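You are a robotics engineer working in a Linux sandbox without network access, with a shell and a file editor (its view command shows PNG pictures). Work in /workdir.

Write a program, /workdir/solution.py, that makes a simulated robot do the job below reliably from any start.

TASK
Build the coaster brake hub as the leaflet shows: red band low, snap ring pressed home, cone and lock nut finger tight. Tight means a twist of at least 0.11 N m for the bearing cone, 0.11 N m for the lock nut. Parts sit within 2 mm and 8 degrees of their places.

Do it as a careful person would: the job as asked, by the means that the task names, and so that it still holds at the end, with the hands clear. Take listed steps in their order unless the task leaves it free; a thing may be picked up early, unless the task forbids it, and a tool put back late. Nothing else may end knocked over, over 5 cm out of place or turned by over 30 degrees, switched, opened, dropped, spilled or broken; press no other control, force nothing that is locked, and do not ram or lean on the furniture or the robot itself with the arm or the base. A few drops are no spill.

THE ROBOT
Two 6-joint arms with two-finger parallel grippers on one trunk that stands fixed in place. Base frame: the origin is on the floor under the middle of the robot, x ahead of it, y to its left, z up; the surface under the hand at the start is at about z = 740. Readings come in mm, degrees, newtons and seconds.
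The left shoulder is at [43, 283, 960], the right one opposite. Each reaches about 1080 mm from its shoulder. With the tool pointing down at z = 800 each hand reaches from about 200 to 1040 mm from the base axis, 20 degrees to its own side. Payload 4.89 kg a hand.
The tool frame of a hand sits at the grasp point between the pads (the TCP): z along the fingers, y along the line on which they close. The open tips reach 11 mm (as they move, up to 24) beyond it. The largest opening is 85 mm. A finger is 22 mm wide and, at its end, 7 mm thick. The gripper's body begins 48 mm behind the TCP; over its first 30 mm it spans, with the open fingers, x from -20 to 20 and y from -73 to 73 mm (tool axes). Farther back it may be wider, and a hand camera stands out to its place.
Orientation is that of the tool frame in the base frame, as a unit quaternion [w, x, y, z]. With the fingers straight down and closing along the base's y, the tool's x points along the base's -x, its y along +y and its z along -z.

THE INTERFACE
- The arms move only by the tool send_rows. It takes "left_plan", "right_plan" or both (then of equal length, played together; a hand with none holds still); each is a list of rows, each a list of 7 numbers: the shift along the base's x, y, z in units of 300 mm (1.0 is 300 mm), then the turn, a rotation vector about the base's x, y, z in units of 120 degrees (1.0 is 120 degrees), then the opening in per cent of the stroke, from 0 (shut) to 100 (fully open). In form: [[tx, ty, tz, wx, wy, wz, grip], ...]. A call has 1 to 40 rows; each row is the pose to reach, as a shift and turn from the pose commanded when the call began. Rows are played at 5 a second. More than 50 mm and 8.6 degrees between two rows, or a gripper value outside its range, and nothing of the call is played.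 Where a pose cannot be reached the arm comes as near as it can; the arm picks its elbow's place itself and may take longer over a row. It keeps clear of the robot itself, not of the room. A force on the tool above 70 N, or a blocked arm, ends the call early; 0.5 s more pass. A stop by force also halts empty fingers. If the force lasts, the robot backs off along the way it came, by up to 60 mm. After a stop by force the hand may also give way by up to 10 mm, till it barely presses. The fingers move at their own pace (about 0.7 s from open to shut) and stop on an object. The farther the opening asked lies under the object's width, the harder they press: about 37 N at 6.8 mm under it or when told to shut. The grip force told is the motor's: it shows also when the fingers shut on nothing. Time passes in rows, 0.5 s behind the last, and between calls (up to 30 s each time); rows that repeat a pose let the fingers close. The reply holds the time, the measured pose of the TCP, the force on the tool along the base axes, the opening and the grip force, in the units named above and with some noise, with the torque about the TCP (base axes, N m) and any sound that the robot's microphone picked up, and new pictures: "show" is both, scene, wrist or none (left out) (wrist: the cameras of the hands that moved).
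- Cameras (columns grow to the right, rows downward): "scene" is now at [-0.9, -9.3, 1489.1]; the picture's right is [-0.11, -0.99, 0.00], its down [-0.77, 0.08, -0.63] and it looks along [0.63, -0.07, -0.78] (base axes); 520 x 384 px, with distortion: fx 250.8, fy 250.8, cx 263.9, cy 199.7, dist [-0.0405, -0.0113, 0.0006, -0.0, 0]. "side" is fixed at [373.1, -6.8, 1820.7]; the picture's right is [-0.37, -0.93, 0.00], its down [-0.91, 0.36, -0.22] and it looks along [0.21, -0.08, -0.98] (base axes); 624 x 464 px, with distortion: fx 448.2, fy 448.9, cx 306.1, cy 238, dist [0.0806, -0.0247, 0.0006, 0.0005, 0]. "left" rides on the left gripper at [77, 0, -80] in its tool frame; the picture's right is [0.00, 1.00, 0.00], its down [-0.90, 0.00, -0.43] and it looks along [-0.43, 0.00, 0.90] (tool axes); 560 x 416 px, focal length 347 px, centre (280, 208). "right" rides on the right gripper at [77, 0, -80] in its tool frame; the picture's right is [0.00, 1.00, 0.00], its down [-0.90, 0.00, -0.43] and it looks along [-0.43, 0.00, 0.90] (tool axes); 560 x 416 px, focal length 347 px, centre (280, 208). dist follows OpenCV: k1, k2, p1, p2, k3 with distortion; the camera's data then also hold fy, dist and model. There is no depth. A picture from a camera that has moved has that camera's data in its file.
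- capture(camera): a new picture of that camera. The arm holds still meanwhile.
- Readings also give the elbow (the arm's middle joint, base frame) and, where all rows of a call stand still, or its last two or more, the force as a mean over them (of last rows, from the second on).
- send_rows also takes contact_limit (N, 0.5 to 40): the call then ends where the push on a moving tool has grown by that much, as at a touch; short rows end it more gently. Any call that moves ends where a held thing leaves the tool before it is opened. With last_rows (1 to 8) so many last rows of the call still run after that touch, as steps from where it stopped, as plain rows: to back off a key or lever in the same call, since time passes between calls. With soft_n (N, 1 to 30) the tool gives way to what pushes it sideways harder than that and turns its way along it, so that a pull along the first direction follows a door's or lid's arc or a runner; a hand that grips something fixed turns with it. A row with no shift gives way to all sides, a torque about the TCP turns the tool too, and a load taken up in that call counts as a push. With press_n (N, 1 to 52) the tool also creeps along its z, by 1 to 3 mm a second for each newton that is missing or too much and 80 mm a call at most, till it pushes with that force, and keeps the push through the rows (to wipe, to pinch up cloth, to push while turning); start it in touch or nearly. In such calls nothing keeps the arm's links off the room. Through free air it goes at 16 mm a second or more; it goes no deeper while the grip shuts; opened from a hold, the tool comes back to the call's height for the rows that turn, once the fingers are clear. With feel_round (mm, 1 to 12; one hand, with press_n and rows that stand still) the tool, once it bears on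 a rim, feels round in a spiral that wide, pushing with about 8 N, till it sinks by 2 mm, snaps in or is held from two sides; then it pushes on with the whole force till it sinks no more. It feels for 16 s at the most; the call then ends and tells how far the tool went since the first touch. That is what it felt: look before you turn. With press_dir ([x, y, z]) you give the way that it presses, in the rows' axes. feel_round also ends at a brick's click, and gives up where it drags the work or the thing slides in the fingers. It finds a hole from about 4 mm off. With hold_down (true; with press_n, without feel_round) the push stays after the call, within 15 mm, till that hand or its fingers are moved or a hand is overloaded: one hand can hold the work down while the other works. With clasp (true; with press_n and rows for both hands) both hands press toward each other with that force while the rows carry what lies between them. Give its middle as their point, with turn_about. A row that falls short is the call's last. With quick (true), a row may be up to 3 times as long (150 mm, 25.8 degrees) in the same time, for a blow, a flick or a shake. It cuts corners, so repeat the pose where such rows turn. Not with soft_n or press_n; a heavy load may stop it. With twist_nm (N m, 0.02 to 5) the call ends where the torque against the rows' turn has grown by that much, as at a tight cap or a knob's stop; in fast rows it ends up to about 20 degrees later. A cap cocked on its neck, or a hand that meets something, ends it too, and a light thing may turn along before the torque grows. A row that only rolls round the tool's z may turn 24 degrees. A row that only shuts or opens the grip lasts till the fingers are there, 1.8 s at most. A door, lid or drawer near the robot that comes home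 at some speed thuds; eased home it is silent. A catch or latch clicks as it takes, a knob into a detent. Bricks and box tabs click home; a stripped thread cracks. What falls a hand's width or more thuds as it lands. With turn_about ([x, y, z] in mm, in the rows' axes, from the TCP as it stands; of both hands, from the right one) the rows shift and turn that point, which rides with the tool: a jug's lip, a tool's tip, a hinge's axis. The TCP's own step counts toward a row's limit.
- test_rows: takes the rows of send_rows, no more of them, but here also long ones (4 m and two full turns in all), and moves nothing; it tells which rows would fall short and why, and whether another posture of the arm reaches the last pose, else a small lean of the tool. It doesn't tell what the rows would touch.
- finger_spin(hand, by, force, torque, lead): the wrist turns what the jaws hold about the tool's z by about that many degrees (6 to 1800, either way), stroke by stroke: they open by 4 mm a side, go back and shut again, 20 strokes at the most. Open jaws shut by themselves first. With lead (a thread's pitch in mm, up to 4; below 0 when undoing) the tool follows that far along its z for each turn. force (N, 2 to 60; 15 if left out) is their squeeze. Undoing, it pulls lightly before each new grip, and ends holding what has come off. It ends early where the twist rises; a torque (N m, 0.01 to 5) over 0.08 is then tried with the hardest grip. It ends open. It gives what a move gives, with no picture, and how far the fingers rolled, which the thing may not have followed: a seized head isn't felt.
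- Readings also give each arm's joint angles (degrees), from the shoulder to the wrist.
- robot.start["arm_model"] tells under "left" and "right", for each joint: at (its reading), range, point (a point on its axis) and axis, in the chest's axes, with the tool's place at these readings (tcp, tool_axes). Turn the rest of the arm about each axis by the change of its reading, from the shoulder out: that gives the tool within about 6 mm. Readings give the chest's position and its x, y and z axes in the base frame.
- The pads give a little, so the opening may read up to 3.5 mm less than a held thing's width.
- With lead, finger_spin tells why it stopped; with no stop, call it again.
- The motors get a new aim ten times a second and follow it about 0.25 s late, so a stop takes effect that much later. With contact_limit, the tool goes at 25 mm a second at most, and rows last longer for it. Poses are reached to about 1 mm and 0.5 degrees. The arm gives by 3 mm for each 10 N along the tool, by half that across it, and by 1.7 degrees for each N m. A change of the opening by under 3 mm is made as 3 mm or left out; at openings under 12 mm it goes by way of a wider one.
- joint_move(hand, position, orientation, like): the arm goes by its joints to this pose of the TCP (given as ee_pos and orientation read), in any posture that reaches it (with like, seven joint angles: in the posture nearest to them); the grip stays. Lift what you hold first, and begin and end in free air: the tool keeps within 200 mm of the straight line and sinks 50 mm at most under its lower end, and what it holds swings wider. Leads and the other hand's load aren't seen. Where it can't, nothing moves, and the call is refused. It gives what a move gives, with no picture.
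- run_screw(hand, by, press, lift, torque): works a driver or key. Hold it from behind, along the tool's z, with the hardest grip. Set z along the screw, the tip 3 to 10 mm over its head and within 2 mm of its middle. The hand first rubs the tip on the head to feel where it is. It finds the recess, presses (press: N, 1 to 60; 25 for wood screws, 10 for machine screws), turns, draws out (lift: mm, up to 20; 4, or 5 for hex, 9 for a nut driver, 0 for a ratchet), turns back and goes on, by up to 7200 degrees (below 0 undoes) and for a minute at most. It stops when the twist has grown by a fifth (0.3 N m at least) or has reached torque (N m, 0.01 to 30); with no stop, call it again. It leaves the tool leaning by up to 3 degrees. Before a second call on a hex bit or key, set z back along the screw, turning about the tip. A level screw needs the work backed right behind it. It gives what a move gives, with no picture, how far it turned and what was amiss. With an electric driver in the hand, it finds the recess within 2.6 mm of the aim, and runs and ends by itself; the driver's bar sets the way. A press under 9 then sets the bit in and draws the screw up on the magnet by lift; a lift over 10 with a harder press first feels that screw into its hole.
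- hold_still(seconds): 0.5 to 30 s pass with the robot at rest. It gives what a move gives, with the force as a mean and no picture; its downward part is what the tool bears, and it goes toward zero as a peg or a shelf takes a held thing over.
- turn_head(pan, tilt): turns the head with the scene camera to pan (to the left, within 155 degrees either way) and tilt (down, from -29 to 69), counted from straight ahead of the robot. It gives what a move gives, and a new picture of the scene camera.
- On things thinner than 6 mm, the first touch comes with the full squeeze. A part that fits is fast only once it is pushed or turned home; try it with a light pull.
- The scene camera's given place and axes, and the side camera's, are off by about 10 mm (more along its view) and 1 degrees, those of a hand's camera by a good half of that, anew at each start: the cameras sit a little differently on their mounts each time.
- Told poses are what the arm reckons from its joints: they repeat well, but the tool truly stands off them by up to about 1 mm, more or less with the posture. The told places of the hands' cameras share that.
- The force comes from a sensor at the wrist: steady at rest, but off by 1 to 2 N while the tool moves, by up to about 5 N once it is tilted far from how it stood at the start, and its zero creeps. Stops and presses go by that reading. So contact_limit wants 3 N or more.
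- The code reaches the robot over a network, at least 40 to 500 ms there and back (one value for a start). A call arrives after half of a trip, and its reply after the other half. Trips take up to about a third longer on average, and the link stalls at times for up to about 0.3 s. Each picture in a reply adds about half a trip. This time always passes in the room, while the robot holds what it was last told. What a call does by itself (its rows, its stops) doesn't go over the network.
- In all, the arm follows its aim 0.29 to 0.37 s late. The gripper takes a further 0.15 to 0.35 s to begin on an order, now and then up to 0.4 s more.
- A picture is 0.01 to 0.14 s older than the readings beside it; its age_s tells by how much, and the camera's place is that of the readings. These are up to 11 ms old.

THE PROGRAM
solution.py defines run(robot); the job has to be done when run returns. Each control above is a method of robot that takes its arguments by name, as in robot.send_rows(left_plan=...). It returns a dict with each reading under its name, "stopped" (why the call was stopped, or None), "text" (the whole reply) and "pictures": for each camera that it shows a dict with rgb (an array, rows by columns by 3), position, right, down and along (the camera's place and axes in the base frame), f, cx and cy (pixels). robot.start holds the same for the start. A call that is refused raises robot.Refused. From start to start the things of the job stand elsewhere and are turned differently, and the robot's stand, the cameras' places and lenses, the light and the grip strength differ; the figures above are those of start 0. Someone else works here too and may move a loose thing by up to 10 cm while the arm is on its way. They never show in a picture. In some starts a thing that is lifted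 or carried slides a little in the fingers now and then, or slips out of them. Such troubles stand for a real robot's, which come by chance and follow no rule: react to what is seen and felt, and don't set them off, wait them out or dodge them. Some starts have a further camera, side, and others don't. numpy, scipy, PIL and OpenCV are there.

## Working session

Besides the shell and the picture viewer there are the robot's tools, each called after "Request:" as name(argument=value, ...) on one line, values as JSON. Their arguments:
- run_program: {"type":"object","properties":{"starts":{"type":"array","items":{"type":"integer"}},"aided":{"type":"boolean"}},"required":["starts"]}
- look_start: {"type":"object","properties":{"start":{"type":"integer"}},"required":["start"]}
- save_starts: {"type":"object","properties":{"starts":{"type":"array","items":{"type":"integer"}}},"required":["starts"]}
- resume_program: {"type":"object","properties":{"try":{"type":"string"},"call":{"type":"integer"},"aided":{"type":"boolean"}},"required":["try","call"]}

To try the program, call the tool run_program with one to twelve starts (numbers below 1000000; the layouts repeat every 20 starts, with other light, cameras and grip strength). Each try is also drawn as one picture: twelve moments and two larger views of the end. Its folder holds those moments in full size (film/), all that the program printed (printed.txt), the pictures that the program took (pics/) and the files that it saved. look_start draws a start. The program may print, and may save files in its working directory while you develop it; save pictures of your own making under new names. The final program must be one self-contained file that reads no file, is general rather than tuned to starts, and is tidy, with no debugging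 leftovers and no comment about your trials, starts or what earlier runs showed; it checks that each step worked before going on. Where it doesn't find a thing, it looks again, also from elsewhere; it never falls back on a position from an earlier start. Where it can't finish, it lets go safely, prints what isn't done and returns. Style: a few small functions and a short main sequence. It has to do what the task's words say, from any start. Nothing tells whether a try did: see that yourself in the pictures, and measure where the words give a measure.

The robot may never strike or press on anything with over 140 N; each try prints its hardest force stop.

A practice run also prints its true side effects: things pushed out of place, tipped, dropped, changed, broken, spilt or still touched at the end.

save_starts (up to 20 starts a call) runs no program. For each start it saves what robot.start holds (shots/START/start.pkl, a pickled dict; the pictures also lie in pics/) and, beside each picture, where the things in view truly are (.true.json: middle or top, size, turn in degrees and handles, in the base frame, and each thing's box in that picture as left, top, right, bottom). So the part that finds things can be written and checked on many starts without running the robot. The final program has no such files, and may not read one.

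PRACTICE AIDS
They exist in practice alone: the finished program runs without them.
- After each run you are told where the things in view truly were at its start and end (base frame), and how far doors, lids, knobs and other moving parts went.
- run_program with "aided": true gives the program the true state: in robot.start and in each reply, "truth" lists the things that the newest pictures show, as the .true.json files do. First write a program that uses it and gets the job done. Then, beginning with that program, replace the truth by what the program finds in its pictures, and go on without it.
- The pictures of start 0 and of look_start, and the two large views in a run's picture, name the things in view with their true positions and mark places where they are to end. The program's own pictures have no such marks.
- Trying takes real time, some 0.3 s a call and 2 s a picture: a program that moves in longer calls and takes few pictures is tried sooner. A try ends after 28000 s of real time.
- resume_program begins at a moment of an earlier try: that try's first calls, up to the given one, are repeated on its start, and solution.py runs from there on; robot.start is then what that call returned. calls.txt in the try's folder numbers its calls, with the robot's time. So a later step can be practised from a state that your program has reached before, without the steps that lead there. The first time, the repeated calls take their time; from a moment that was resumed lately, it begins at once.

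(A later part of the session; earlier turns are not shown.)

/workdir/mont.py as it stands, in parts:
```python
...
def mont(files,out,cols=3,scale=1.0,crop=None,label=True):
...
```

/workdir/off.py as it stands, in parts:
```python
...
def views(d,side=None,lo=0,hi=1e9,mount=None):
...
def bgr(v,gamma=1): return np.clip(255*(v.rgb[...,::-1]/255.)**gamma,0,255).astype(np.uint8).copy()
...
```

```bash
cd /workdir && cat src/c_arm.py src/d_vision.py
```

```text
# ---------------------------------------------------------------- the arms

DOWN = pose(axes=np.diag([-1.0, 1.0, -1.0]))
CAMERA = pose((77, 0, -80), np.array([[0, 1, 0], [-0.9025, 0, -0.4307], [-0.4307, 0, 0.9025]]).T)


def hand_pose(at, yaw, pitch=0.0):
    """The fingers point down; a positive pitch lifts them toward the yaw's direction, the camera trailing."""
    return pose(at) @ turn(yaw * Z) @ turn(-pitch * Y) @ DOWN


def tip_reach(width):
    """How far the finger tips lie beyond the TCP."""
    return np.sqrt(57.15 ** 2 - (width / 2 - 5) ** 2) - 32.6


def hand_balls(width):
    """Balls (x, y, z, radius) that fill the hand, in the tool frame."""
    def fill(a, b, half, radius):
        line = np.linspace(a, b, int(np.hypot(*np.subtract(a, b)) / max(radius, 3)) + 2)
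        return [(x, y, z, radius) for x in np.linspace(-half, half, int(2 * half / max(radius, 4.5)) + 1) for y, z in line]

    y, tip = width / 2, tip_reach(width)
    knuckle = (56 + 0.12 * width, -60 - 0.24 * width)
    finger = np.array(fill((y + 3.5, tip - 3.5), (y + 3.5, tip - 34), 7.5, 3.5) + fill((y + 0.5, tip - 0.5), (y + 6.5, tip - 0.5), 10, 0.5)
                      + fill((y + 9, tip - 10), (y + 9, tip - 36), 5, 4) + fill((y + 7.5, tip - 43), (y + 25, tip - 49), 9, 7)
                      + fill((y + 11, tip - 56), (13, -78), 13, 7) + fill((y + 25, tip - 50), knuckle, 11, 8)
                      + fill(knuckle, (30, -88), 9, 10))
    palm = fill((-20, -58), (20, -58), 11, 10) + fill((-30, -80), (30, -80), 0, 20)
    wrist = [(0, 0, z, 40) for z in range(-128, -280, -25)] + [(x, y, -105, 12) for x, y in polar(26, np.arange(0, 360, 30))]
    camera = [(83, y, -97, 18) for y in (-4, 4)] + [(x, 0, -139 + x / 2, 8) for x in (45, 55, 65)]
    return np.r_[finger, finger * [1, -1, 1, 1], palm, wrist, camera]


def clearance(points, radii, bodies, limit=40.0):
    """The least gap between balls (the last axis of points counts them) and the table and bodies."""
    gap = np.minimum(points[..., 2] - TABLE - radii, limit)
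    for body in bodies:
        near = np.linalg.norm(points - body.middle, axis=-1) - body.shape.radius - radii < gap
        if near.any():
            gap[near] = np.minimum(gap[near], body.distance(points[near]) - np.broadcast_to(radii, gap.shape)[near])
    return gap.min(-1)


class Arm:
    def __init__(self, robot, side):
        self.robot, self.side, self.sign = robot, side, 1 if side == "left" else -1
        self.read(robot.start)
        self.aim, self.opening, self.astray = self.T, 85.0, False
        self.mount = np.zeros(6)
        self.held = None

    def read(self, reply):
        w, x, y, z = reply[self.side + "_orientation"]
        self.T = pose(reply[self.side + "_ee_pos"], Rotation.from_quat([x, y, z, w]).as_matrix())
        self.force = np.array(reply.get(self.side + "_mean force", reply[self.side + "_contact_force"]))
        self.width = reply[self.side + "_width"]
        self.reply = reply
        return reply

    def posture(self, T):
        """For a stack of tool poses: the room left to the joints' limits, the last joint's angle, and balls along the links."""
        def dot(a, b):
            return np.sum(a * b, -1)

        base, tool = np.array([60, 420 * self.sign, 960]), T[:, :3, 2]
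        wrist = T[:, :3, 3] - 242 * tool - base
        bearing = np.arctan2(wrist[:, 1], wrist[:, 0]) + self.sign * np.arcsin(134 / np.maximum(np.hypot(*wrist.T[:2]), 134))
        out = np.c_[np.cos(bearing), np.sin(bearing), 0 * bearing]
        across = np.cross(Z, out)
        link = unit(np.cross(tool, across))
        joint = wrist - 100 * link
        x, z = dot(joint, out), joint[:, 2]
        bend = np.arccos(np.clip((x * x + z * z - 425 ** 2 - 392 ** 2) / (2 * 425 * 392), -1, 1))
        shoulder = np.arctan2(x, z) - np.arctan2(392 * np.sin(bend), 425 + 392 * np.cos(bend))
        nod = np.degrees(shoulder + bend + np.arctan2(link[:, 2], dot(link, out)))
        roll = np.degrees(np.arctan2(dot(np.cross(link, T[:, :3, 0]), tool), -dot(T[:, :3, 0], link)))
        room = np.minimum.reduce([np.degrees(bend) - 14, 155 - np.degrees(bend), 215 - nod, nod + 20,
                                  68 - abs(angle(tool, across) - 90), 168 - abs(roll)])
        elbow = 425 * (np.sin(shoulder)[:, None] * out + np.cos(shoulder)[:, None] * Z)
        inward = -self.sign * across
        forearm_end = joint - 127 * inward
        lines = ((elbow + 7 * inward, forearm_end, 9), (forearm_end - 20 * inward, joint, 4), (joint - 20 * link, wrist, 4))
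        return room, roll, base + np.concatenate([np.linspace(a, b, n, axis=1) for a, b, n in lines], 1)

    def balls(self, T, width, held=None):
        """Centres and radii of the balls that fill the arm, the hand and what it holds, for a stack of poses."""
        hand = hand_balls(width)
        if held is not None:
            hand = np.r_[hand, np.pad(apply(held.T, held.shape.points[::3]), ((0, 0), (0, 1)))]
        links = self.posture(T)[2]
        points = hand[:, :3] @ T[:, :3, :3].transpose(0, 2, 1) + T[:, None, :3, 3]
        return np.concatenate([points, links], 1), np.r_[hand[:, 3], np.full(links.shape[1], 50.0)]

    def room(self, poses, bodies, width=None, held=None):
        """The clearance at each pose; far below zero where the arm cannot take it."""
        T = np.array(poses).reshape(-1, 4, 4)
        joints, _, links = self.posture(T)
        camera = T[:, :3, :3] @ [83, 0, -97] + T[:, :3, 3]
        fine = (joints > 0) & (np.linalg.norm(links[:, :13] - camera[:, None], axis=-1).min(1) > 90)
        gaps = np.full(len(T), -99.0)
        for part in np.array_split(np.flatnonzero(fine), fine.sum() // 200 + 1) if fine.any() else ():
            gaps[part] = clearance(*self.balls(T[part], self.opening if width is None else width, held), bodies)
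        return gaps

    def between(self, A, B, step=45.0, turn_step=8.0):
        """Poses from A (left out) to B, rolling the way that the last joint allows."""
        lean = [swing(-Z, T[:3, 2]) for T in (A, B)]
        yaw = [heading(-(inv(s) @ T)[:3, 0]) for s, T in zip(lean, (A, B))]
        roll = self.posture(np.array([A, B]))[1]
        spin = roll[1] - roll[0] + wrap(yaw[1] - yaw[0] - roll[1] + roll[0])
        lean = [rotvec(s) for s in lean]
        count = int(max(np.linalg.norm(B[:3, 3] - A[:3, 3]) / step, 1.15 * np.hypot(spin, np.linalg.norm(lean[1] - lean[0])) / turn_step)) + 1
        return [pose(A[:3, 3] * (1 - s) + B[:3, 3] * s) @ turn(lean[0] * (1 - s) + lean[1] * s) @ hand_pose((0, 0, 0), yaw[0] + s * spin)
                for s in np.arange(1, count + 1) / count]

    def play(self, poses, **options):
        """Sends the poses as rows. Returns why the arm stopped early, or None."""
        for first in range(0, len(poses), 40):
            part = poses[first:first + 40]
            rows = [[*((T[:3, 3] - self.aim[:3, 3]) / 300).tolist(), *(rotvec(T @ inv(self.aim)) / 120).tolist(), self.opening / 0.85]
                    for T in part]
            reply = self.read(self.robot.send_rows(**{self.side + "_plan": rows}, **options))
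            self.aim = part[-1]
            if reply["stopped"] or "press_n" in options:
                self.aim, self.astray = self.T, True
            if reply["stopped"]:
                return reply["stopped"]
        return None

    def line(self, goal, step=45.0, rest=1, **options):
        return self.play(self.between(self.aim, goal, step) + [goal] * rest, **options)

    def go(self, goal, step=45.0):
        """A straight move through free air, corrected until the arm is there."""
        for _ in range(3):
            self.check(self.line(goal, step, rest=2))
            if self.arrived():
                return
        raise Failed("the %s arm does not reach its goal" % self.side)

    def check(self, stopped):
        if stopped:
            raise Failed("the %s arm was stopped: %s" % (self.side, stopped))

    def arrived(self):
        """After a free move: brings the reckoned aim in line with the readings."""
        shift, spin = self.T[:3, 3] - self.aim[:3, 3], rotvec(self.T @ inv(self.aim))
        there = np.linalg.norm(shift) < (0.7 if self.astray else 1.6) and np.linalg.norm(spin) < (0.25 if self.astray else 0.5)
        if not there:
            self.aim = self.T
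        self.astray = False
        return there

    def route(self, goal, bodies, start=None):
        """Waypoints of a clear way to the goal, or None."""
        start = self.aim if start is None else start
        ends = self.room([start, goal], bodies, held=self.held)
        need = min(14.0, 0.8 * max(ends[0], 0) - 0.5, 0.8 * ends[1] - 0.5)
        if ends[1] < 0:
            return None
        hub = np.array([520, 170 * self.sign, 0])
        for pull, height in itertools.product((0, 0.25, 0.6), (0, 830, 880, 930, 980, 1030, 1090)):
            tops = [shifted(T, pull * (hub - T[:3, 3]) * [1, 1, 0] + max(0, height - T[2, 3]) * Z) for T in (start, goal)]
            stops = [start] + [T for T, end in zip(tops, (start, goal)) if np.linalg.norm(T - end) > 1] + [goal]
            path = np.array([T for A, B in zip(stops, stops[1:]) for T in self.between(A, B, 15, 6)])
            from_ends = np.minimum(*(np.linalg.norm(path[:, :3, 3] - T[:3, 3], axis=1) for T in (start, goal)))
            smooth = np.abs(np.diff(self.posture(path)[1])).max(initial=0) < 40
            if smooth and (self.room(path, bodies, held=self.held) >= np.minimum(14, need + 0.15 * from_ends)).all():
                return stops[1:]
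        return None

    def travel(self, goal, bodies):
        stops = self.route(goal, bodies)
        if stops is None:
            raise Failed("the %s arm finds no clear way" % self.side)
        self.check(self.play([T for A, B in zip([self.aim] + stops, stops) for T in self.between(A, B) + [B]] + [goal]))
        if not self.arrived():
            self.go(goal)

    def grip(self, opening):
        self.opening = float(np.clip(opening, 0, 85))
        self.play([self.aim] * 3)

    def photo(self):
        return View(self.robot.capture(camera=self.side)["pictures"][self.side], self)


# ---------------------------------------------------------------- pictures

FINGER = Shape((-37.5, 0, rectangle(-11.5, 11.5, -0.3, 7.5)), (-44, -6, rectangle(-9, 9, 6, 13.5)), (-80, -37, rectangle(-17, 17, 0, 36)))


class View:
    """A hand camera's picture, placed by the arm's present estimate of the camera's mount."""

    def __init__(self, picture, arm):
        self.rgb, self.arm, self.focal = np.ascontiguousarray(picture["rgb"]), arm, picture["f"]
        self.centre = np.array([picture["cx"], picture["cy"]]) - 0.5
        self.smooth = cv2.GaussianBlur(np.float32(self.rgb), (0, 0), 0.7)
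        axes = Rotation.from_matrix(np.array([picture["right"], picture["down"], picture["along"]]).T).as_matrix()
        self.told = pose(picture["position"], axes)
        self.tool = self.told @ inv(CAMERA)
        self.fingers = [Body("finger", self.tool @ turn(a * Z) @ pose((0, arm.width / 2, tip_reach(arm.width))), FINGER) for a in (0, 180)]
        self.place(arm.mount)

    def place(self, mount):
        self.T = self.told @ pose(mount[:3]) @ turn(mount[3:])
        self.eye = self.T[:3, 3]

    def project(self, points):
        p = (points - self.eye) @ self.T[:3, :3]
        return p[..., :2] / np.maximum(p[..., 2:], 1) * self.focal + self.centre

    def rays(self, pixels):
        flat = (pixels - self.centre) / self.focal
        return unit(flat @ self.T[:3, :2].T + self.T[:3, 2])

    def inside(self, pixels, margin=2):
        return ((pixels > margin) & (pixels < np.array(self.rgb.shape[1::-1]) - 1 - margin)).all(-1)


def ray_gaps(a, b, pixels_a, pixels_b):
    """By how many pixels matched rays of two views miss each other, and how far off they meet."""
    u, v, base = a.rays(pixels_a), b.rays(pixels_b), b.eye - a.eye
    normal = np.cross(u, v)
    size = np.linalg.norm(normal, axis=1) + 1e-9
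    depths = np.array([np.sum(np.cross(base, w) * normal, 1) / size ** 2 for w in (v, u)])
    return normal @ base / size * a.focal / np.hypot(*depths), depths


def match_features(views):
    sift, matcher, found = cv2.SIFT_create(1500, contrastThreshold=0.006, enable_precise_upscale=True), cv2.BFMatcher(), []
    for view in views:
        mask = np.full(view.rgb.shape[:2], 255, np.uint8)
        mask[245:, :185] = mask[245:, 375:] = 0
        keys, codes = sift.detectAndCompute(cv2.cvtColor(view.rgb, cv2.COLOR_RGB2GRAY), mask)
        found.append((view, np.array([key.pt for key in keys]), codes))
    pairs = []
    for (a, at_a, codes_a), (b, at_b, codes_b) in itertools.combinations([f for f in found if len(f[1]) > 2], 2):
        good = [(m.queryIdx, m.trainIdx) for m, n in matcher.knnMatch(codes_a, codes_b, k=2) if m.distance < 0.72 * n.distance]
        if len(good) > 8:
            u, v = at_a[[i for i, _ in good]], at_b[[j for _, j in good]]
            gaps, depths = ray_gaps(a, b, u, v)
            height = a.eye[2] + a.rays(u)[:, 2] * depths[0]
            keep = np.flatnonzero((abs(gaps) < 30) & (depths.min(0) > 90) & (depths.max(0) < 900) & (height > TABLE - 60))
            keep = keep[np.argsort(u[keep, 0])][::len(keep) // 120 + 1]
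            if len(keep) > 6:
                pairs.append((a, b, u[keep], v[keep]))
    return pairs


def calibrate(arm, views):
    """Finds how the camera truly sits on the hand, from what several of its pictures have in common."""
    def misses(mount):
        for view in views:
            view.place(mount)
        return np.concatenate([ray_gaps(*pair)[0] for pair in pairs])

    pairs = match_features(views)
    if len(pairs) < 6:
        raise Failed("the %s camera sees too little to be calibrated" % arm.side)
    for scale in (4, 1.2, 0.4):
        arm.mount = least_squares(misses, arm.mount, loss="cauchy", f_scale=scale, x_scale=[1, 1, 1, 0.15, 0.15, 0.15]).x
    return np.median(abs(misses(arm.mount)))


def sample(image, pixels):
    flat = np.float32(pixels).reshape(-1, pixels.shape[-2], 2)
    return cv2.remap(image, flat, None, cv2.INTER_LINEAR, borderMode=cv2.BORDER_REPLICATE).reshape(pixels.shape[:-1] + image.shape[2:])


def seen_edges(body, view, others=()):
    """The points and tangents, in the body's own frame, of the edges that the view shows."""
    points, tangents = body.shape.edges(apply(inv(body.T), view.eye))
    world = apply(body.T, points)
    keep = view.inside(view.project(world), 4) & (world[:, 2] > TABLE - 3)
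    for cover in (body, *view.fingers, *others):
        keep[keep] = ~cover.hides(world[keep], view.eye)
    return points[keep], tangents[keep]


def edge_offsets(view, points, tangents, reach):
    """For edge points: the picture's normal, how far along it a contrast lies (pixels), and how strong that is."""
    at = view.project(points)
    along = unit(view.project(points + 0.2 * tangents) - at)
    normal = along[:, ::-1] * [1, -1]
    steps = np.arange(-reach - 1, reach + 1.01, 0.5)
    line = at[:, None] + steps[:, None] * normal[:, None]
    colours = sum(sample(view.smooth, line + k * along[:, None]) for k in (-1.2, 0, 1.2)) / 3
    slope = np.linalg.norm(colours[:, 2:] - colours[:, :-2], axis=-1) / (colours.mean((1, 2))[:, None] + 30)
    left, mid, right = slope[:, :-2], slope[:, 1:-1], slope[:, 2:]
    merit = np.sqrt(mid) * ((mid >= left) & (mid > right)) * np.exp(-0.5 * (steps[2:-2] / reach) ** 2)
    best = np.arange(len(at)), merit.argmax(1)
    fine = 0.25 * (left[best] - right[best]) / np.minimum(left[best] - 2 * mid[best] + right[best], -1e-6)
    return normal, steps[2:-2][best[1]] + np.clip(fine, -0.5, 0.5), np.clip((mid[best] * (merit[best] > 0) - 0.04) / 0.12, 0, 1)


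def freedom(shift, spin, axes=np.eye(3)):
    """The motions that a fit may make: the spread of shifts along, and of turns about, the axes."""
    moves = np.zeros((6, 6))
    moves[:3, :3], moves[3:, 3:] = axes * shift, axes * spin
    return moves


def fit(body, views, moves, others=(), reaches=(8, 5, 3, 2, 1.5)):
    """Moves the body until its edges lie on those in the pictures. Returns the share of them that do."""
    start, pivot, x, share = body.T, body.middle, np.zeros(6), 0.0
    for reach in reaches:
        edges = [(view, *seen_edges(body, view, others)) for view in views]
        edges = [edge for edge in edges if len(edge[1])]
        if not edges:
            return 0.0
        for _ in range(3):
            rows = []
            for view, points, tangents in edges:
                points = apply(body.T, points)
                normal, offset, strength = edge_offsets(view, points, tangents @ body.T[:3, :3].T, reach)
                local = (points - view.eye) @ view.T[:3, :3]
                pull = np.c_[normal, -np.sum(normal * local[:, :2], 1) / local[:, 2]] @ view.T[:3, :3].T * (view.focal / local[:, 2:])
                rows.append(np.c_[pull, np.radians(np.cross(points - body.middle, pull)), offset, strength])
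            rows = np.concatenate(rows)
            J, offset, strength, step = rows[:, :6] @ moves, rows[:, 6], rows[:, 7], np.zeros(6)
            for _ in range(4):
                weight = 0.5 * strength / (1 + ((offset - J @ step) / (0.35 * reach)) ** 2) ** 2 * 1.5 / reach
                step = np.linalg.solve(J.T * weight @ J + np.eye(6), J.T @ (weight * offset) - x)
            x = x + step
            body.T = pose((moves @ x)[:3]) @ turn((moves @ x)[3:], pivot) @ start
            share = np.mean(strength * np.exp(-0.5 * ((offset - J @ step) / 0.8) ** 2))
    return share
```

```bash
cd /workdir && cat build.py dev.py exp/common.py exp/m1.py off.py mont.py; cat runs/009_start0/printed.txt
```

```text
import sys,glob
src=''.join(open(f).read() for f in sorted(glob.glob('/workdir/src/*.py'))).rstrip()+'\n'
open('/workdir/core.py','w').write(src)
if len(sys.argv)>1: src+=open('/workdir/dev.py').read()+open(sys.argv[1]).read()
open('/workdir/solution.py','w').write(src)
compile(src,'solution.py','exec')

# ---------------------------------------------------------------- dev only
import pickle, time, os, sys
np.set_printoptions(precision=2, suppress=True, linewidth=160)
class Rec:
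    def __init__(s, robot):
        s.robot, s.start, s.Refused, s.n, s.last = robot, robot.start, robot.Refused, 0, robot.start
        s.log = open('log.txt', 'w'); s.t0 = time.time()
    def __getattr__(s, name):
        def call(**kw):
            r = getattr(s.robot, name)(**kw); s.n += 1
            side = kw.get('hand') or kw.get('camera') or ('left' if 'left_plan' in kw else 'right')
            if 'left_ee_pos' in r: s.last = r
            a = {k: (len(v) if k.endswith('_plan') else v) for k, v in kw.items()}
            extra = [l for l in r['text'].split('\n') if not l.startswith(('left_', 'right_', 'chest', 'head', 'time_s', 'left joints', 'right joints'))]
            print(s.n, '%.0f' % (time.time() - s.t0), r.get('time_s'), name, a, *[r.get(side + k) for k in ('_ee_pos', '_width', '_contact_force', '_moment')], ' | '.join(extra)[:600], file=s.log, flush=True)
            if name == 'capture':
                pic = dict(r['pictures'][kw['camera']]); pic.update(side=side, width=s.last.get(side + '_width'), truth=r.get('truth'), n=s.n)
                pic['rgb'] = cv2.imencode('.png', pic['rgb'][..., ::-1])[1]
                os.makedirs('pk', exist_ok=True); pickle.dump(pic, open('pk/%04d.pkl' % s.n, 'wb'))
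            return r
        return call
START0 = {'ldc':('large dust cover',[503,60,762],0),'lbr':('large ball ring',[499,150,762],0),'lbr2':('large ball ring',[669,151,762],0),'spring':('clutch spring',[462,-23,740],0),
 'shoe':('brake shoe',[788.5,-311,740],142),'shoe2':('brake shoe',[675.7,-205,740],100),'cl':('clutch cone',[755,-73,740],0),'shell':('hub shell',[734,-491,740],0),'driver':('driver',[596,-217,740],14),
 'sdc':('small dust cover',[586,238,762],0),'spr':('hub sprocket',[598,63,764],-88),'snap':('snap ring',[496,235,762],0),'sbr':('small ball ring',[589,153,762],0),'bc':('bearing cone',[745,-369,740],0),'nut':('lock nut',[495,-512,758],-23)}
class Cloud:
    def __init__(s, arm):
        from scipy.spatial import cKDTree
        p, r = arm.balls(arm.aim[None], arm.opening); s.p, s.r = p[0], r; s.tree = cKDTree(s.p); s.middle = s.p.mean(0); s.shape = s; s.radius = 600
    def distance(s, pts):
        d, i = s.tree.query(pts, 4); return (d - s.r[i]).min(-1) - 15
def setup0(robot):
    L, R = Arm(robot, 'left'), Arm(robot, 'right')
    R.mount = np.array([-3.08, 2.64, 12.99, 0.047, 0.44, 0.082]); L.mount = np.array([5.14, -0.31, -0.59, -0.15, -0.08, -0.15])
    print('left', L.mount); print('right', R.mount)
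    W = {k: Body(kind, pose(p) @ turn(yaw * Z)) for k, (kind, p, yaw) in START0.items()}
    W['fix'] = Body('fixture', pose([550.9, -161, 740]) @ turn(90 * Z))
    W['rb'] = Body('ring board', pose([582, 150, 740]) @ turn(-88 * Z)); W['pb'] = Body('parts board', pose([573, -437, 740]) @ turn(-83 * Z))
    W['leaf'] = Body('leaflet', pose([814, -124, 740]) @ turn(-1.3 * Z) @ turn(90 * X))
    return L, R, W
def view_pose(target, dist, yaw, pitch):
    T = hand_pose((0, 0, 0), yaw, pitch); C = T @ CAMERA
    return shifted(T, np.array(target) - C[:3, 2] * dist - C[:3, 3])
def look(arm, target, bodies, dist=150, n=2, pitches=(-25, -10, 5), base=0):
    c = [view_pose(target, dist, y, p) for p in pitches for y in range(-120, 121, 30)]
    ok = [T for T, g in zip(c, arm.room(c, bodies)) if g > 12]
    out, dirs = [], []
    for k in range(n):
        cost = lambda T: np.linalg.norm(rotvec(T @ inv(arm.aim))) / 6 + (angle((T @ CAMERA)[:3, 2], -Z) if not dirs else -min(min(angle((T @ CAMERA)[:3, 2], d) for d in dirs), 30) * 1.5)
        T = min(ok, key=cost); dirs.append((T @ CAMERA)[:3, 2]); arm.travel(T, bodies); out.append(arm.photo())
    return out
def grasp_at(point, yaw, pitch, width, depth, side=0):
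    return hand_pose(point, yaw, pitch) @ pose((-side, 0, depth - tip_reach(width)))
def settle(arm, goal, tol=0.25):
    for k in range(5):
        e = arm.T[:3, 3] - goal[:3, 3]
        if np.linalg.norm(e[:2]) < tol: break
        arm.line(shifted(arm.aim, -0.7 * e * [1, 1, 0]), rest=1)
    print('  settle', k, arm.T[:3, 3] - goal[:3, 3])
def truth_of(r, kind):
    return [(t['centre'], t['yaw'], t['tilt'], t['foot_top_z']) for t in r.get('truth') or [] if t['name'] == kind]
def run(robot):
    robot = Rec(robot); L, R, W = setup0(robot)
    L.go(hand_pose((400, 520, 1100), 0))
    fix = W['fix']
    V = look(R, fix.T[:3, 3] + 110 * Z, list(W.values()), 190, 3, (-20, 0, 15))
    print(fit(fix, V, freedom([3, 3, 2], [.05, .05, 3])), fix.T[:3, 3])
    A = fix.T[:3, 3] * [1, 1, 0]
    for key, width, h, depth, side, seat in (('ldc', 52, 2, 4.5, 5, 772.5), ('lbr', 40, 3, 3.5, 6, 779.5), ('spring', 15, 9, 4.5, 5, 796), ('shoe', 32, 16, 6, 0, 784), ('shoe2', 32, 16, 6, 0, 784), ('cl', 30, 17, 4.5, 5, 807)):
        b = W[key]; rest = [v for k, v in W.items() if k != key]
        L.travel(hand_pose((400, 520, 1100), 0), list(W.values()))
        V = look(R, b.middle, list(W.values()))
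        print(key, fit(b, V, freedom([3, 3, 1], [.01, .01, 10]), rest), b.T[:3, 3], heading(b.T[:3, 0]))
        if key.startswith('shoe'):
            c = apply(b.T, [4.2, 0, h]); y = heading(b.T[:3, 0])
            cands = [grasp_at(c, y + 180, 30, width, 4, 7), grasp_at(c, y, -30, width, 4, -7)]
            places = [pose(A + seat * Z) @ turn((0 if key == 'shoe' else 180) * Z)]
        else:
            c = apply(b.T, [0, 0, h])
            cands = [grasp_at(c, y, 28, width, depth, side) for y in range(-150, 151, 15)]
            places = None
        g = R.room(cands, rest, width + 14); print('  rooms', g)
        G = cands[np.argmax(np.minimum(g, 3) - np.abs(R.posture(np.array(cands))[1]) / 200)]
        R.grip(width + 14)
        R.travel(shifted(G, 45 * Z), list(W.values())); R.go(G, 12); settle(R, G, 0.4); R.grip(0); R.grip(0); R.opening = width - 8
        held = Body(b.kind, inv(R.T) @ b.T); print('  width', R.width, 'held', held.T[:3, 3], R.force)
        R.photo()
        R.go(shifted(R.aim, 40 * Z), 10); R.held = held; R.opening = width - 8
        v = R.photo(); m = Body(b.kind, v.tool @ held.T); s = fit(m, [v], freedom([1.5, 1, 1.5], [.5, 2, .5], v.tool[:3, :3]))
        print('  in hand', s, (inv(v.tool) @ m.T)[:3, 3], rotvec(inv(v.tool) @ m.T @ inv(held.T)))
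        if places is None:
            y0 = heading(-G[:3, 0]); places = [pose(A + seat * Z) @ turn((y - y0 + heading(b.T[:3, 0])) * Z) for y in (90, 75, 60)]
        goals = [P @ inv(held.T) for P in places]
        if not key.startswith('shoe'): goals = [shifted(T, 0) for T in goals]
        print('  place rooms', R.room(goals, rest, width + 6)); goal = goals[0]
        if key.startswith('shoe'):
            out = places[0][:3, 0]; pre = shifted(goal, out * 25 + 30 * Z)
        else:
            pre = shifted(goal, (901 - seat) * Z)
        R.travel(pre, rest)
        obs = rest + [Cloud(R)]
        def observe(z):
            c = [view_pose(A + z * Z, d, y, p) for d in (170, 200, 240) for y in (-45, -60, -90, -30) for p in (55, 45)]
            R2 = R.aim; R.aim = goal; o = obs + [Cloud(R)]; R.aim = R2
            ok = [T for T, g in zip(c, L.room(c, o)) if g > 10]
            L.travel(ok[0], o)
        observe(860); L.photo(); R.photo(); observe(800)
        if key.startswith('shoe'):
            R.go(shifted(goal, out * 3 + 14 * Z), 10); R.go(shifted(goal, out * 0.3 + 4 * Z), 4); settle(R, shifted(goal, out * 0.3)); L.photo()
        else:
            settle(R, pre)
            print('  ', R.line(shifted(R.aim, -(901 - seat - 8) * Z), 5, contact_limit=5), R.T[:3, 3] - goal[:3, 3], R.force)
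        print('  ', R.line(shifted(R.aim, -(R.aim[2, 3] - goal[2, 3] + (0 if key == 'lbr' else 3)) * Z), 1.5, contact_limit=4), R.T[:3, 3] - goal[:3, 3], R.force)
        L.photo()
        R.grip(width + 8); R.held = None
        L.photo()
        b.T = places[0]
        R.go(shifted(R.aim, -R.aim[:3, 2] * 30), 10); R.go(shifted(R.aim, 100 * Z))
        print('  truth', truth_of(robot.capture(camera='left'), b.kind))
from core import *
import pickle,glob,json,os,re,time
from mont import mont
np.set_printoptions(precision=2, suppress=True, linewidth=160)
class FakeArm:
    def __init__(s,side): s.side=side; s.mount=np.zeros(6); s.width=85; s.held=None; s.sign=1 if side=='left' else -1
def loadpic(f):
    p=pickle.load(open(f,'rb')); p['rgb']=cv2.imdecode(p['rgb'],1)[...,::-1]; return p
def mounts(d):
    m={}
    for l in open(d+'/printed.txt'):
        r=re.match(r'(left|right) [^\[]*\[(.*)\]',l)
        if r and len(r[2].split())==6: m[r[1]]=np.array(r[2].split(),float)
    return m
def views(d,side=None,lo=0,hi=1e9,mount=None):
    arms={s:FakeArm(s) for s in ('left','right')}
    for s,m in (mount or mounts(d)).items(): arms[s].mount=m
    out=[]
    for f in sorted(glob.glob(d+'/pk/*.pkl')):
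        if not lo<=int(f[-8:-4])<=hi: continue
        p=loadpic(f)
        if p['side'] in arms and side in (None,p['side']):
            a=arms[p['side']]; a.width=p['width']; v=View(p,a); v.n=p['n']; v.truth=p['truth']; out.append(v)
    return out
def truth(s):
    T={}
    for f in glob.glob(f'/workdir/shots/{s%20}/pics/*.true.json'):
        for t in json.load(open(f))['things']: T[(t['name'],tuple(t['centre']))]=t
    return list(T.values())
def bgr(v,gamma=1): return np.clip(255*(v.rgb[...,::-1]/255.)**gamma,0,255).astype(np.uint8).copy()
def draw(v,bodies,at=None,half=60,sc=3,gamma=0.7,others=()):
    im=bgr(v,gamma)
    c=v.project(bodies[0].middle if at is None else np.array(at,float)) if half else np.array([280,208])
    hx,hy=(half,half) if half else (280,208)
    o=np.round(c-[hx,hy]); M=np.array([[sc,0,(0.5-o[0])*sc-0.5],[0,sc,(0.5-o[1])*sc-0.5]])
    im=cv2.warpAffine(im,M,(int(2*hx*sc),int(2*hy*sc)),flags=cv2.INTER_CUBIC)
    for b in bodies:
        p,t=b.shape.edges(apply(inv(b.T),v.eye)); p=apply(b.T,p); ok=~b.hides(p,v.eye)
        for o_ in list(others)+v.fingers: ok&=~o_.hides(p,v.eye)
        for u in v.project(p[ok])@M[:,:2].T+M[:,2]:
            if abs(u).max()<5000: cv2.circle(im,tuple(np.int32(u*16)),12,(255,0,255),-1,cv2.LINE_AA,4)
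    return im
import sys,cv2,numpy as np
def mont(files,out,cols=3,scale=1.0,crop=None,label=True):
    ims=[]
    for f in files:
        im=cv2.imread(f) if isinstance(f,str) else f
        if crop: im=im[crop[1]:crop[3],crop[0]:crop[2]]
        im=cv2.resize(im,None,fx=scale,fy=scale,interpolation=cv2.INTER_CUBIC if scale>1 else cv2.INTER_AREA)
        if label and isinstance(f,str): cv2.putText(im,'/'.join(f.split('/')[-3:]).replace('pics/','').replace('.png',''),(3,14),0,0.45,(0,255,255),1)
        ims.append(im)
    h=max(i.shape[0] for i in ims);w=max(i.shape[1] for i in ims)
    rows=(len(ims)+cols-1)//cols
    M=np.zeros((rows*h,cols*w,3),np.uint8)
    for k,i in enumerate(ims):
        M[k//cols*h:k//cols*h+i.shape[0],k%cols*w:k%cols*w+i.shape[1]]=i
    cv2.imwrite(out,M)
if __name__=='__main__':
    import argparse
    p=argparse.ArgumentParser();p.add_argument('files',nargs='+');p.add_argument('-o',default='v/m.png');p.add_argument('-c',type=int,default=3);p.add_argument('-s',type=float,default=1);p.add_argument('--crop',type=int,nargs=4)
    a=p.parse_args();mont(a.files,a.o,a.c,a.s,a.crop)
left [ 5.14 -0.31 -0.59 -0.15 -0.08 -0.15]
right [-3.08  2.64 12.99  0.05  0.44  0.08]
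0.6044222480119397 [ 550.59 -161.36  741.59]
ldc 0.6711838422470645 [502.87  58.61 760.33] 1.4999614859178478
  rooms [-99.   -99.     6.89   6.89   6.89   6.89   6.89   6.89   6.89   6.89   6.89   6.89   6.89   6.89   6.89   6.89   6.89   6.89   6.89   6.89   6.89]
  settle 2 [ 0.14 -0.25 -0.45]
  width 51.2 held [ 5.82  0.28 17.49] [ 0.6  -0.18  0.11]
  in hand 0.5128229031827902 [ 5.19 -0.54 17.53] [-0.05 -3.03  0.02]
  place rooms [6.05 4.81 3.91]
  settle 4 [ 0.03  0.09 -0.17]
   stopped in row 26 (right hand): the force on the tool changed by as much as was asked; the commanded pose now lies on the row's line, as far along as the tool got [ 0.63 -0.11 10.23] [-1.5  0.   0.7]
   stopped in row 3 (right hand): the force on the tool changed by as much as was asked; the commanded pose now lies on the row's line, as far along as the tool got [ 0.73 -0.01 10.23] [-1.3  0.3  0.8]
  truth [([551.0, -160.0, 776.0], -27.0, 0, [774.0, 778.0])]
lbr 0.6512094316878609 [500.01 148.71 761.91] -0.4493811231640849
  rooms [-99.   -99.    10.01  10.01  10.01  10.01  10.01  10.01  10.01  10.01  10.01  10.01  10.01  10.01  10.01  10.01  10.01  10.01  10.01  10.01  10.01]
  settle 4 [-0.03  0.37 -0.15]
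  width 39.6 held [ 7.52 -0.26 21.46] [-0.02 -0.47  0.11]
  in hand 0.5851078961454871 [ 6.97 -0.45 21.53] [ 0.01  0.02 -0.01]
  place rooms [1.6 1.6 1.6]
  settle 4 [ 0.29 -0.04  0.01]
   None [0.19 0.36 8.21] [-0.7  0.9  0.7]
   None [0.29 0.36 1.21] [-0.8  0.8  3.4]
  truth [([550.0, -160.0, 781.0], -44.0, 0, [778.0, 784.0]), ([669.0, 151.0, 765.0], -88.0, 0, [762.0, 768.0])]
spring 0.5103699980725812 [463.46 -23.13 739.99] -0.9442345142072215
  rooms [-99.   -99.     3.26   3.26   3.26   3.26   3.26   3.26   3.26   3.26   3.26   3.26   3.26   3.26   3.26   3.26   3.26   3.26   3.26   3.26   3.26]
  settle 0 [-0.05 -0.18 -0.29]
  width 16.0 held [ 9.05  0.05 27.82] [ 0.39 -0.43  0.7 ]
  in hand 0.6188195959611671 [ 8.96 -0.45 28.65] [ 0.03  0.94 -0.02]
  place rooms [1.53 1.55 1.55]
  settle 4 [-0.42  0.27 -0.11]
   stopped in row 3 (right hand): the force on the tool changed by as much as was asked; the commanded pose now lies on the row's line, as far along as the tool got [-0.32 -0.23 99.59] [-1.2  0.1  0.6]
   stopped in row 4 (right hand): the force on the tool changed by as much as was asked; the commanded pose now lies on the row's line, as far along as the tool got [-0.22  0.47 98.39] [-1.   0.6 -0.2]
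  truth [([550.0, -161.0, 803.0], 136.0, 0, [796.0, 810.0])]
shoe 0.0 [ 788.5 -311.   740. ] 142.0
  rooms [6.22 6.22]
  settle 0 [ 0.11  0.15 -0.47]
  width 0.0 held [11.23 -0.24 35.11] [ 1.13 -0.9  -0.29]
  in hand 0.05986455840826181 [11.08 -0.38 34.97] [-0.01  0.04  0.01]
  place rooms [-99.]
Traceback (most recent call last):
  File "solution.py", line 648, in run
    R.travel(pre, rest)
    ~~~~~~~~^^^^^^^^^^^
  File "solution.py", line 394, in travel
    raise Failed("the %s arm finds no clear way" % self.side)
<run_path>.Failed: the right arm finds no clear way
```

```bash
cd /workdir && cut -c1-260 runs/009_start0/log.txt | sed -n 1,140p; ls runs/009_start0 runs/009_start0/pk
```

```text
1 1 3.0 send_rows {'left_plan': 11} [400.0, 520.0, 1100.1] 85.2 [0.1, -0.5, 0.3] [0.06, 0.03, -0.02] 
2 2 5.6 send_rows {'right_plan': 8} [577.5, -160.8, 937.2] 85.2 [-1.2, 0.7, 0.3] [-0.16, -0.2, 0.0] 
3 3 None capture {'camera': 'right'} None None None None taken
4 4 8.5 send_rows {'right_plan': 8} [522.4, -161.4, 937.3] 85.2 [0.8, -0.2, -0.6] [0.07, 0.09, 0.06] 
5 4 None capture {'camera': 'right'} None None None None taken
6 6 12.0 send_rows {'right_plan': 11} [537.1, -136.6, 936.9] 85.2 [0.6, -0.9, -0.4] [0.12, 0.06, 0.03] 
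7 7 None capture {'camera': 'right'} None None None None taken
8 8 14.2 send_rows {'left_plan': 3} [400.1, 520.0, 1100.1] 85.2 [0.1, -0.7, 0.5] [0.09, 0.02, 0.0] 
9 9 16.8 send_rows {'right_plan': 8} [519.9, 30.1, 808.7] 85.2 [-1.2, 0.3, 0.6] [-0.11, -0.21, -0.08] 
10 9 None capture {'camera': 'right'} None None None None taken
11 10 19.5 send_rows {'right_plan': 7} [506.5, 53.3, 820.3] 85.2 [0.1, -0.1, -0.2] [0.03, 0.01, 0.01] 
12 11 None capture {'camera': 'right'} None None None None taken
13 12 21.8 send_rows {'right_plan': 3} [506.5, 53.2, 820.3] 66.5 [0.2, -0.4, -0.2] [0.07, 0.02, 0.01] 
14 14 26.0 send_rows {'right_plan': 16} [500.3, 56.9, 823.2] 66.5 [0.8, -0.5, -0.2] [0.12, 0.09, 0.14] 
15 15 28.1 send_rows {'right_plan': 6} [500.0, 56.5, 778.2] 66.5 [0.5, -0.4, 0.2] [0.1, 0.07, 0.11] 
16 15 29.4 send_rows {'right_plan': 2} [500.3, 57.7, 778.4] 66.5 [0.5, -0.4, -0.2] [0.11, 0.04, 0.11] 
17 16 30.7 send_rows {'right_plan': 2} [500.3, 56.8, 778.4] 66.5 [0.5, -0.6, 0.3] [0.13, 0.07, 0.13] 
18 18 32.9 send_rows {'right_plan': 3} [500.3, 56.7, 778.5] 51.2 [0.3, -0.1, 0.4] [0.06, 0.03, 0.09] 
19 21 34.4 send_rows {'right_plan': 3} [500.3, 56.8, 778.5] 51.2 [0.4, -0.2, -0.3] [0.09, 0.02, 0.1] 
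20 21 None capture {'camera': 'right'} None None None None taken
21 24 37.2 send_rows {'right_plan': 7} [500.0, 56.7, 818.5] 51.2 [0.3, -0.7, -0.5] [0.15, 0.0, 0.11] 
22 25 None capture {'camera': 'right'} None None None None taken
23 30 42.1 send_rows {'right_plan': 18} [550.5, -164.5, 919.0] 51.2 [-1.0, 0.5, 0.4] [-0.1, -0.15, -0.06] 
24 35 46.7 send_rows {'left_plan': 18} [509.5, -120.4, 905.7] 85.2 [-0.8, -0.6, 1.0] [0.14, -0.06, 0.11] 
25 35 None capture {'camera': 'left'} None None None None taken
26 36 None capture {'camera': 'right'} None None None None taken
27 39 50.7 send_rows {'left_plan': 11} [550.6, -103.5, 845.3] 85.2 [-2.0, -1.6, 1.0] [0.23, -0.2, 0.21] 
28 41 52.0 send_rows {'right_plan': 2} [550.5, -164.5, 919.0] 51.2 [-1.1, 0.4, 0.6] [-0.12, -0.15, -0.08] 
29 42 53.3 send_rows {'right_plan': 2} [550.5, -164.5, 919.0] 51.2 [-0.7, 0.2, 0.7] [-0.1, -0.11, -0.05] 
30 43 54.6 send_rows {'right_plan': 2} [551.7, -164.6, 919.1] 51.2 [-1.2, 0.4, 0.2] [-0.08, -0.17, -0.09] 
31 44 55.9 send_rows {'right_plan': 2} [550.9, -164.4, 919.0] 51.2 [-1.3, 0.2, 0.3] [-0.06, -0.18, -0.1] 
32 51 62.1 send_rows {'right_plan': 26, 'contact_limit': 5} [551.5, -164.6, 800.9] 51.2 [-1.5, 0.0, 0.7] [-0.05, -0.21, -0.1] stopped in row 26 (right hand): the force on the tool changed by as much as was asked; the commanded pose now lies on the row's line, 
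33 53 63.4 send_rows {'right_plan': 10, 'contact_limit': 4} [551.6, -164.5, 800.9] 51.2 [-1.3, 0.3, 0.8] [-0.09, -0.2, -0.1] stopped in row 3 (right hand): the force on the tool changed by as much as was asked; the commanded pose now lies on the row's line, as
34 53 None capture {'camera': 'left'} None None None None taken
35 55 65.7 send_rows {'right_plan': 3} [551.6, -164.5, 801.0] 60.4 [-1.1, 0.1, 0.9] [-0.08, -0.17, -0.08] 
36 55 None capture {'camera': 'left'} None None None None taken
37 56 68.0 send_rows {'right_plan': 5} [551.1, -178.8, 827.3] 60.4 [-0.8, 0.4, -0.1] [-0.05, -0.12, -0.07] 
38 57 69.9 send_rows {'right_plan': 5} [550.7, -178.9, 927.2] 60.4 [-0.7, 0.5, 0.0] [-0.06, -0.11, -0.08] 
39 58 None capture {'camera': 'left'} None None None None taken
40 60 74.8 send_rows {'left_plan': 18} [399.6, 520.4, 1100.6] 85.2 [0.1, -0.2, -0.1] [0.03, 0.0, 0.0] 
41 61 78.0 send_rows {'right_plan': 11} [498.8, 185.1, 809.9] 60.4 [0.9, -1.0, -0.4] [0.12, 0.09, 0.0] 
42 62 None capture {'camera': 'right'} None None None None taken
43 63 80.7 send_rows {'right_plan': 7} [498.9, 157.7, 821.5] 60.4 [-0.3, 0.0, 0.5] [-0.01, -0.04, 0.0] 
44 64 None capture {'camera': 'right'} None None None None taken
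45 65 83.1 send_rows {'right_plan': 3} [498.8, 157.7, 821.3] 54.4 [-0.9, 0.2, 0.3] [-0.04, -0.12, -0.01] 
46 66 86.0 send_rows {'right_plan': 10} [497.4, 146.4, 829.8] 54.4 [0.3, -0.1, -0.2] [0.07, 0.01, 0.07] 
47 67 88.1 send_rows {'right_plan': 6} [497.3, 146.7, 784.2] 54.4 [0.1, -0.4, 0.1] [0.09, 0.01, 0.09] 
48 68 89.5 send_rows {'right_plan': 2} [497.5, 145.5, 784.3] 54.4 [-0.1, -0.6, 0.5] [0.09, 0.0, 0.09] 
49 69 90.8 send_rows {'right_plan': 2} [497.4, 146.7, 784.1] 54.4 [0.4, -0.5, 0.0] [0.11, 0.04, 0.1] 
50 69 92.1 send_rows {'right_plan': 2} [497.4, 145.3, 784.3] 54.4 [0.2, -0.4, 0.4] [0.08, 0.05, 0.09] 
51 70 93.4 send_rows {'right_plan': 2} [497.4, 146.5, 784.4] 54.4 [-0.2, -0.9, 0.0] [0.16, -0.03, 0.08] 
52 74 96.2 send_rows {'right_plan': 3} [497.4, 146.5, 784.4] 39.6 [0.0, -0.6, -0.2] [0.13, -0.01, 0.08] 
53 76 97.7 send_rows {'right_plan': 3} [497.4, 146.5, 784.4] 39.6 [0.1, -0.6, 0.2] [0.11, 0.02, 0.09] 
54 77 None capture {'camera': 'right'} None None None None taken
55 79 100.4 send_rows {'right_plan': 7} [497.8, 146.3, 824.8] 39.6 [0.4, -0.5, -0.5] [0.12, 0.02, 0.08] 
56 80 None capture {'camera': 'right'} None None None None taken
57 84 105.0 send_rows {'right_plan': 16} [549.9, -165.0, 923.6] 39.6 [-1.0, -0.1, 0.5] [-0.04, -0.14, -0.06] 
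58 88 109.6 send_rows {'left_plan': 18} [509.2, -120.3, 905.4] 85.2 [-0.5, -1.2, 0.6] [0.16, -0.08, 0.1] 
59 89 None capture {'camera': 'left'} None None None None taken
60 90 None capture {'camera': 'right'} None None None None taken
61 92 113.6 send_rows {'left_plan': 11} [550.4, -103.5, 845.5] 85.2 [-2.1, -1.6, 1.4] [0.25, -0.23, 0.21] 
62 93 114.9 send_rows {'right_plan': 2} [549.8, -164.9, 923.6] 39.6 [-1.0, 0.3, 0.5] [-0.09, -0.15, -0.06] 
63 94 116.3 send_rows {'right_plan': 2} [550.8, -164.7, 923.6] 39.6 [-1.3, 0.7, 0.6] [-0.15, -0.18, -0.08] 
64 95 117.6 send_rows {'right_plan': 2} [550.8, -164.6, 923.6] 39.6 [-1.2, 0.5, 0.2] [-0.09, -0.18, -0.08] 
65 96 118.9 send_rows {'right_plan': 2} [549.7, -164.5, 923.7] 39.6 [-0.8, 0.2, 0.2] [-0.06, -0.12, -0.05] 
66 97 120.2 send_rows {'right_plan': 2} [550.6, -164.8, 923.5] 39.6 [-0.9, 0.2, 0.3] [-0.06, -0.12, -0.07] 
67 102 125.9 send_rows {'right_plan': 24, 'contact_limit': 5} [550.5, -164.4, 810.2] 39.6 [-0.7, 0.9, 0.7] [-0.03, -0.12, -0.05] 
68 104 128.4 send_rows {'right_plan': 7, 'contact_limit': 4} [550.6, -164.4, 803.2] 39.6 [-0.8, 0.8, 3.4] [-0.07, -0.08, -0.04] 
69 105 None capture {'camera': 'left'} None None None None taken
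70 106 130.8 send_rows {'right_plan': 3} [550.6, -164.3, 801.9] 48.8 [-1.2, 0.0, 0.4] [-0.03, -0.17, -0.06] 
71 107 None capture {'camera': 'left'} None None None None taken
72 108 133.3 send_rows {'right_plan': 6} [550.3, -178.9, 828.6] 48.8 [-0.6, 0.4, 0.3] [-0.08, -0.09, -0.07] 
73 109 135.2 send_rows {'right_plan': 5} [550.5, -178.9, 928.5] 48.8 [-0.9, 0.2, 0.0] [-0.02, -0.13, -0.08] 
74 109 None capture {'camera': 'left'} None None None None taken
75 112 140.1 send_rows {'left_plan': 18} [399.8, 519.7, 1100.2] 85.2 [0.4, -0.7, 0.1] [0.1, 0.05, 0.0] 
76 114 144.9 send_rows {'right_plan': 19} [462.0, 12.0, 791.6] 48.5 [0.5, -0.2, 0.1] [0.04, 0.05, 0.02] 
77 115 None capture {'camera': 'right'} None None None None taken
78 116 147.8 send_rows {'right_plan': 7} [461.9, -15.3, 803.5] 48.5 [0.0, 0.3, -0.2] [-0.03, 0.0, 0.0] 
79 117 None capture {'camera': 'right'} None None None None taken
80 118 150.1 send_rows {'right_plan': 3} [461.9, -15.3, 803.6] 28.4 [0.1, 0.2, 0.5] [-0.02, 0.01, 0.01] 
81 119 153.4 send_rows {'right_plan': 12} [458.8, -25.3, 813.8] 28.7 [0.6, 0.0, -0.2] [0.08, 0.07, 0.1] 
82 120 155.6 send_rows {'right_plan': 6} [459.1, -25.8, 768.7] 28.4 [0.4, -0.5, 0.8] [0.1, 0.09, 0.12] 
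83 122 157.7 send_rows {'right_plan': 3} [459.1, -25.8, 768.8] 16.0 [0.7, -0.6, 0.6] [0.12, 0.1, 0.14] 
84 123 159.2 send_rows {'right_plan': 3} [459.1, -25.8, 768.8] 16.0 [0.1, -0.7, 0.5] [0.12, 0.02, 0.11] 
85 124 None capture {'camera': 'right'} None None None None taken
86 126 161.9 send_rows {'right_plan': 7} [458.5, -25.7, 809.1] 16.0 [0.7, -0.4, -0.6] [0.14, 0.06, 0.1] 
87 126 None capture {'camera': 'right'} None None None None taken
88 131 167.3 send_rows {'right_plan': 20} [550.7, -166.2, 929.7] 16.0 [-0.7, 0.4, 0.8] [-0.12, -0.1, -0.05] 
89 135 171.7 send_rows {'left_plan': 17} [521.0, -111.5, 905.6] 85.2 [-1.1, -1.9, 1.1] [0.28, -0.08, 0.19] 
90 136 None capture {'camera': 'left'} None None None None taken
91 137 None capture {'camera': 'right'} None None None None taken
92 139 175.6 send_rows {'left_plan': 10} [521.6, -111.6, 846.0] 85.2 [-1.1, -1.5, 0.9] [0.22, -0.09, 0.15] 
93 141 176.9 send_rows {'right_plan': 2} [550.4, -166.3, 929.8] 16.0 [-1.3, 0.6, 0.7] [-0.14, -0.18, -0.1] 
94 142 178.2 send_rows {'right_plan': 2} [550.4, -166.3, 929.8] 16.0 [-1.5, 0.2, 0.5] [-0.08, -0.2, -0.11] 
95 143 179.5 send_rows {'right_plan': 2} [551.4, -166.3, 929.7] 16.0 [-1.4, 0.4, 0.5] [-0.1, -0.18, -0.11] 
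96 144 180.8 send_rows {'right_plan': 2} [550.3, -166.2, 929.7] 16.0 [-0.9, 0.3, 0.2] [-0.07, -0.14, -0.08] 
97 145 182.1 send_rows {'right_plan': 2} [550.3, -166.2, 929.7] 16.0 [-1.0, 0.1, 0.5] [-0.06, -0.14, -0.08] 
98 146 183.6 send_rows {'right_plan': 21, 'contact_limit': 5} [550.4, -166.7, 924.4] 16.0 [-1.2, 0.1, 0.6] [-0.06, -0.18, -0.1] stopped in row 3 (right hand): the force on the tool changed by as much as was asked; the commanded pose now lies on the row's line,
99 147 185.2 send_rows {'right_plan': 40, 'contact_limit': 4} [550.5, -166.0, 923.2] 16.0 [-1.0, 0.6, -0.2] [0.03, -0.2, -0.11] stopped in row 4 (right hand): the force on the tool changed by as much as was asked; the commanded pose now lies on the row's line,
100 148 None capture {'camera': 'left'} None None None None taken
101 149 187.3 send_rows {'right_plan': 3} [550.4, -167.3, 923.5] 22.8 [-0.9, 0.3, 0.1] [-0.06, -0.14, -0.08] heard: thud
102 150 None capture {'camera': 'left'} None None None None taken
103 151 189.8 send_rows {'right_plan': 6} [550.8, -180.9, 950.3] 22.8 [-1.1, 0.4, 0.1] [-0.07, -0.15, -0.11] 
104 151 191.3 send_rows {'right_plan': 3} [550.8, -180.0, 949.0] 22.8 [-1.4, -0.1, 0.5] [-0.03, -0.2, -0.11] 
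105 152 193.2 send_rows {'right_plan': 5} [550.9, -180.0, 1049.5] 22.8 [-1.0, 0.4, -0.4] [-0.03, -0.14, -0.1] 
106 153 None capture {'camera': 'left'} None None None None taken
107 155 198.1 send_rows {'left_plan': 18} [399.5, 519.9, 1100.4] 85.2 [0.1, -0.8, 0.1] [0.13, 0.02, -0.01] 
108 157 201.1 send_rows {'right_plan': 10} [781.0, -270.1, 797.2] 22.8 [0.1, -0.6, -0.5] [0.05, 0.01, 0.05] 
109 157 None capture {'camera': 'right'} None None None None taken
110 158 203.8 send_rows {'right_plan': 7} [780.9, -297.3, 809.2] 22.8 [-0.6, 0.5, 0.1] [-0.07, -0.07, -0.01] 
111 159 None capture {'camera': 'right'} None None None None taken
112 160 206.3 send_rows {'right_plan': 3} [780.9, -297.2, 809.2] 45.6 [-0.4, 0.8, 0.0] [-0.11, -0.03, 0.0] 
113 163 211.7 send_rows {'right_plan': 22} [782.6, -305.9, 820.9] 45.6 [1.3, -1.1, -1.0] [0.16, 0.1, 0.1] 
114 164 213.8 send_rows {'right_plan': 6} [782.4, -306.0, 775.9] 45.6 [1.0, -0.7, -0.3] [0.14, 0.11, 0.11] 
115 165 216.1 send_rows {'right_plan': 3} [782.4, -306.0, 776.0] 0.0 [1.1, -0.7, -0.4] [0.13, 0.1, 0.11] 
116 166 217.6 send_rows {'right_plan': 3} [782.4, -305.9, 776.0] 0.0 [1.2, -1.2, -0.3] [0.2, 0.13, 0.13] 
117 167 None capture {'camera': 'right'} None None None None taken
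118 168 220.3 send_rows {'right_plan': 7} [782.2, -305.9, 815.9] 24.0 [1.4, -0.6, -1.2] [0.08, 0.11, 0.06] 
119 168 None capture {'camera': 'right'} None None None None taken
runs/009_start0:
calls.txt
film
film.png
log.txt
pics
pk
printed.txt
solution.py

runs/009_start0/pk:
0003.pkl
0005.pkl
0007.pkl
0010.pkl
0012.pkl
0020.pkl
0022.pkl
0025.pkl
0026.pkl
0034.pkl
0036.pkl
0039.pkl
0042.pkl
0044.pkl
0054.pkl
0056.pkl
0059.pkl
0060.pkl
0069.pkl
0071.pkl
0074.pkl
0077.pkl
0079.pkl
0085.pkl
0087.pkl
0090.pkl
0091.pkl
0100.pkl
0102.pkl
0106.pkl
0109.pkl
0111.pkl
0117.pkl
0119.pkl
```

```bash
cd /workdir && cat > t2.py <<'E'
from off import *
V={v.n:v for v in views('runs/009_start0')}
mont([bgr(V[n],0.7) for n in (25,26,34,36,59,60,69,90,91)],'v/m.png',3,1.0)
E
python3 t2.py
```

```text
(no output)
```

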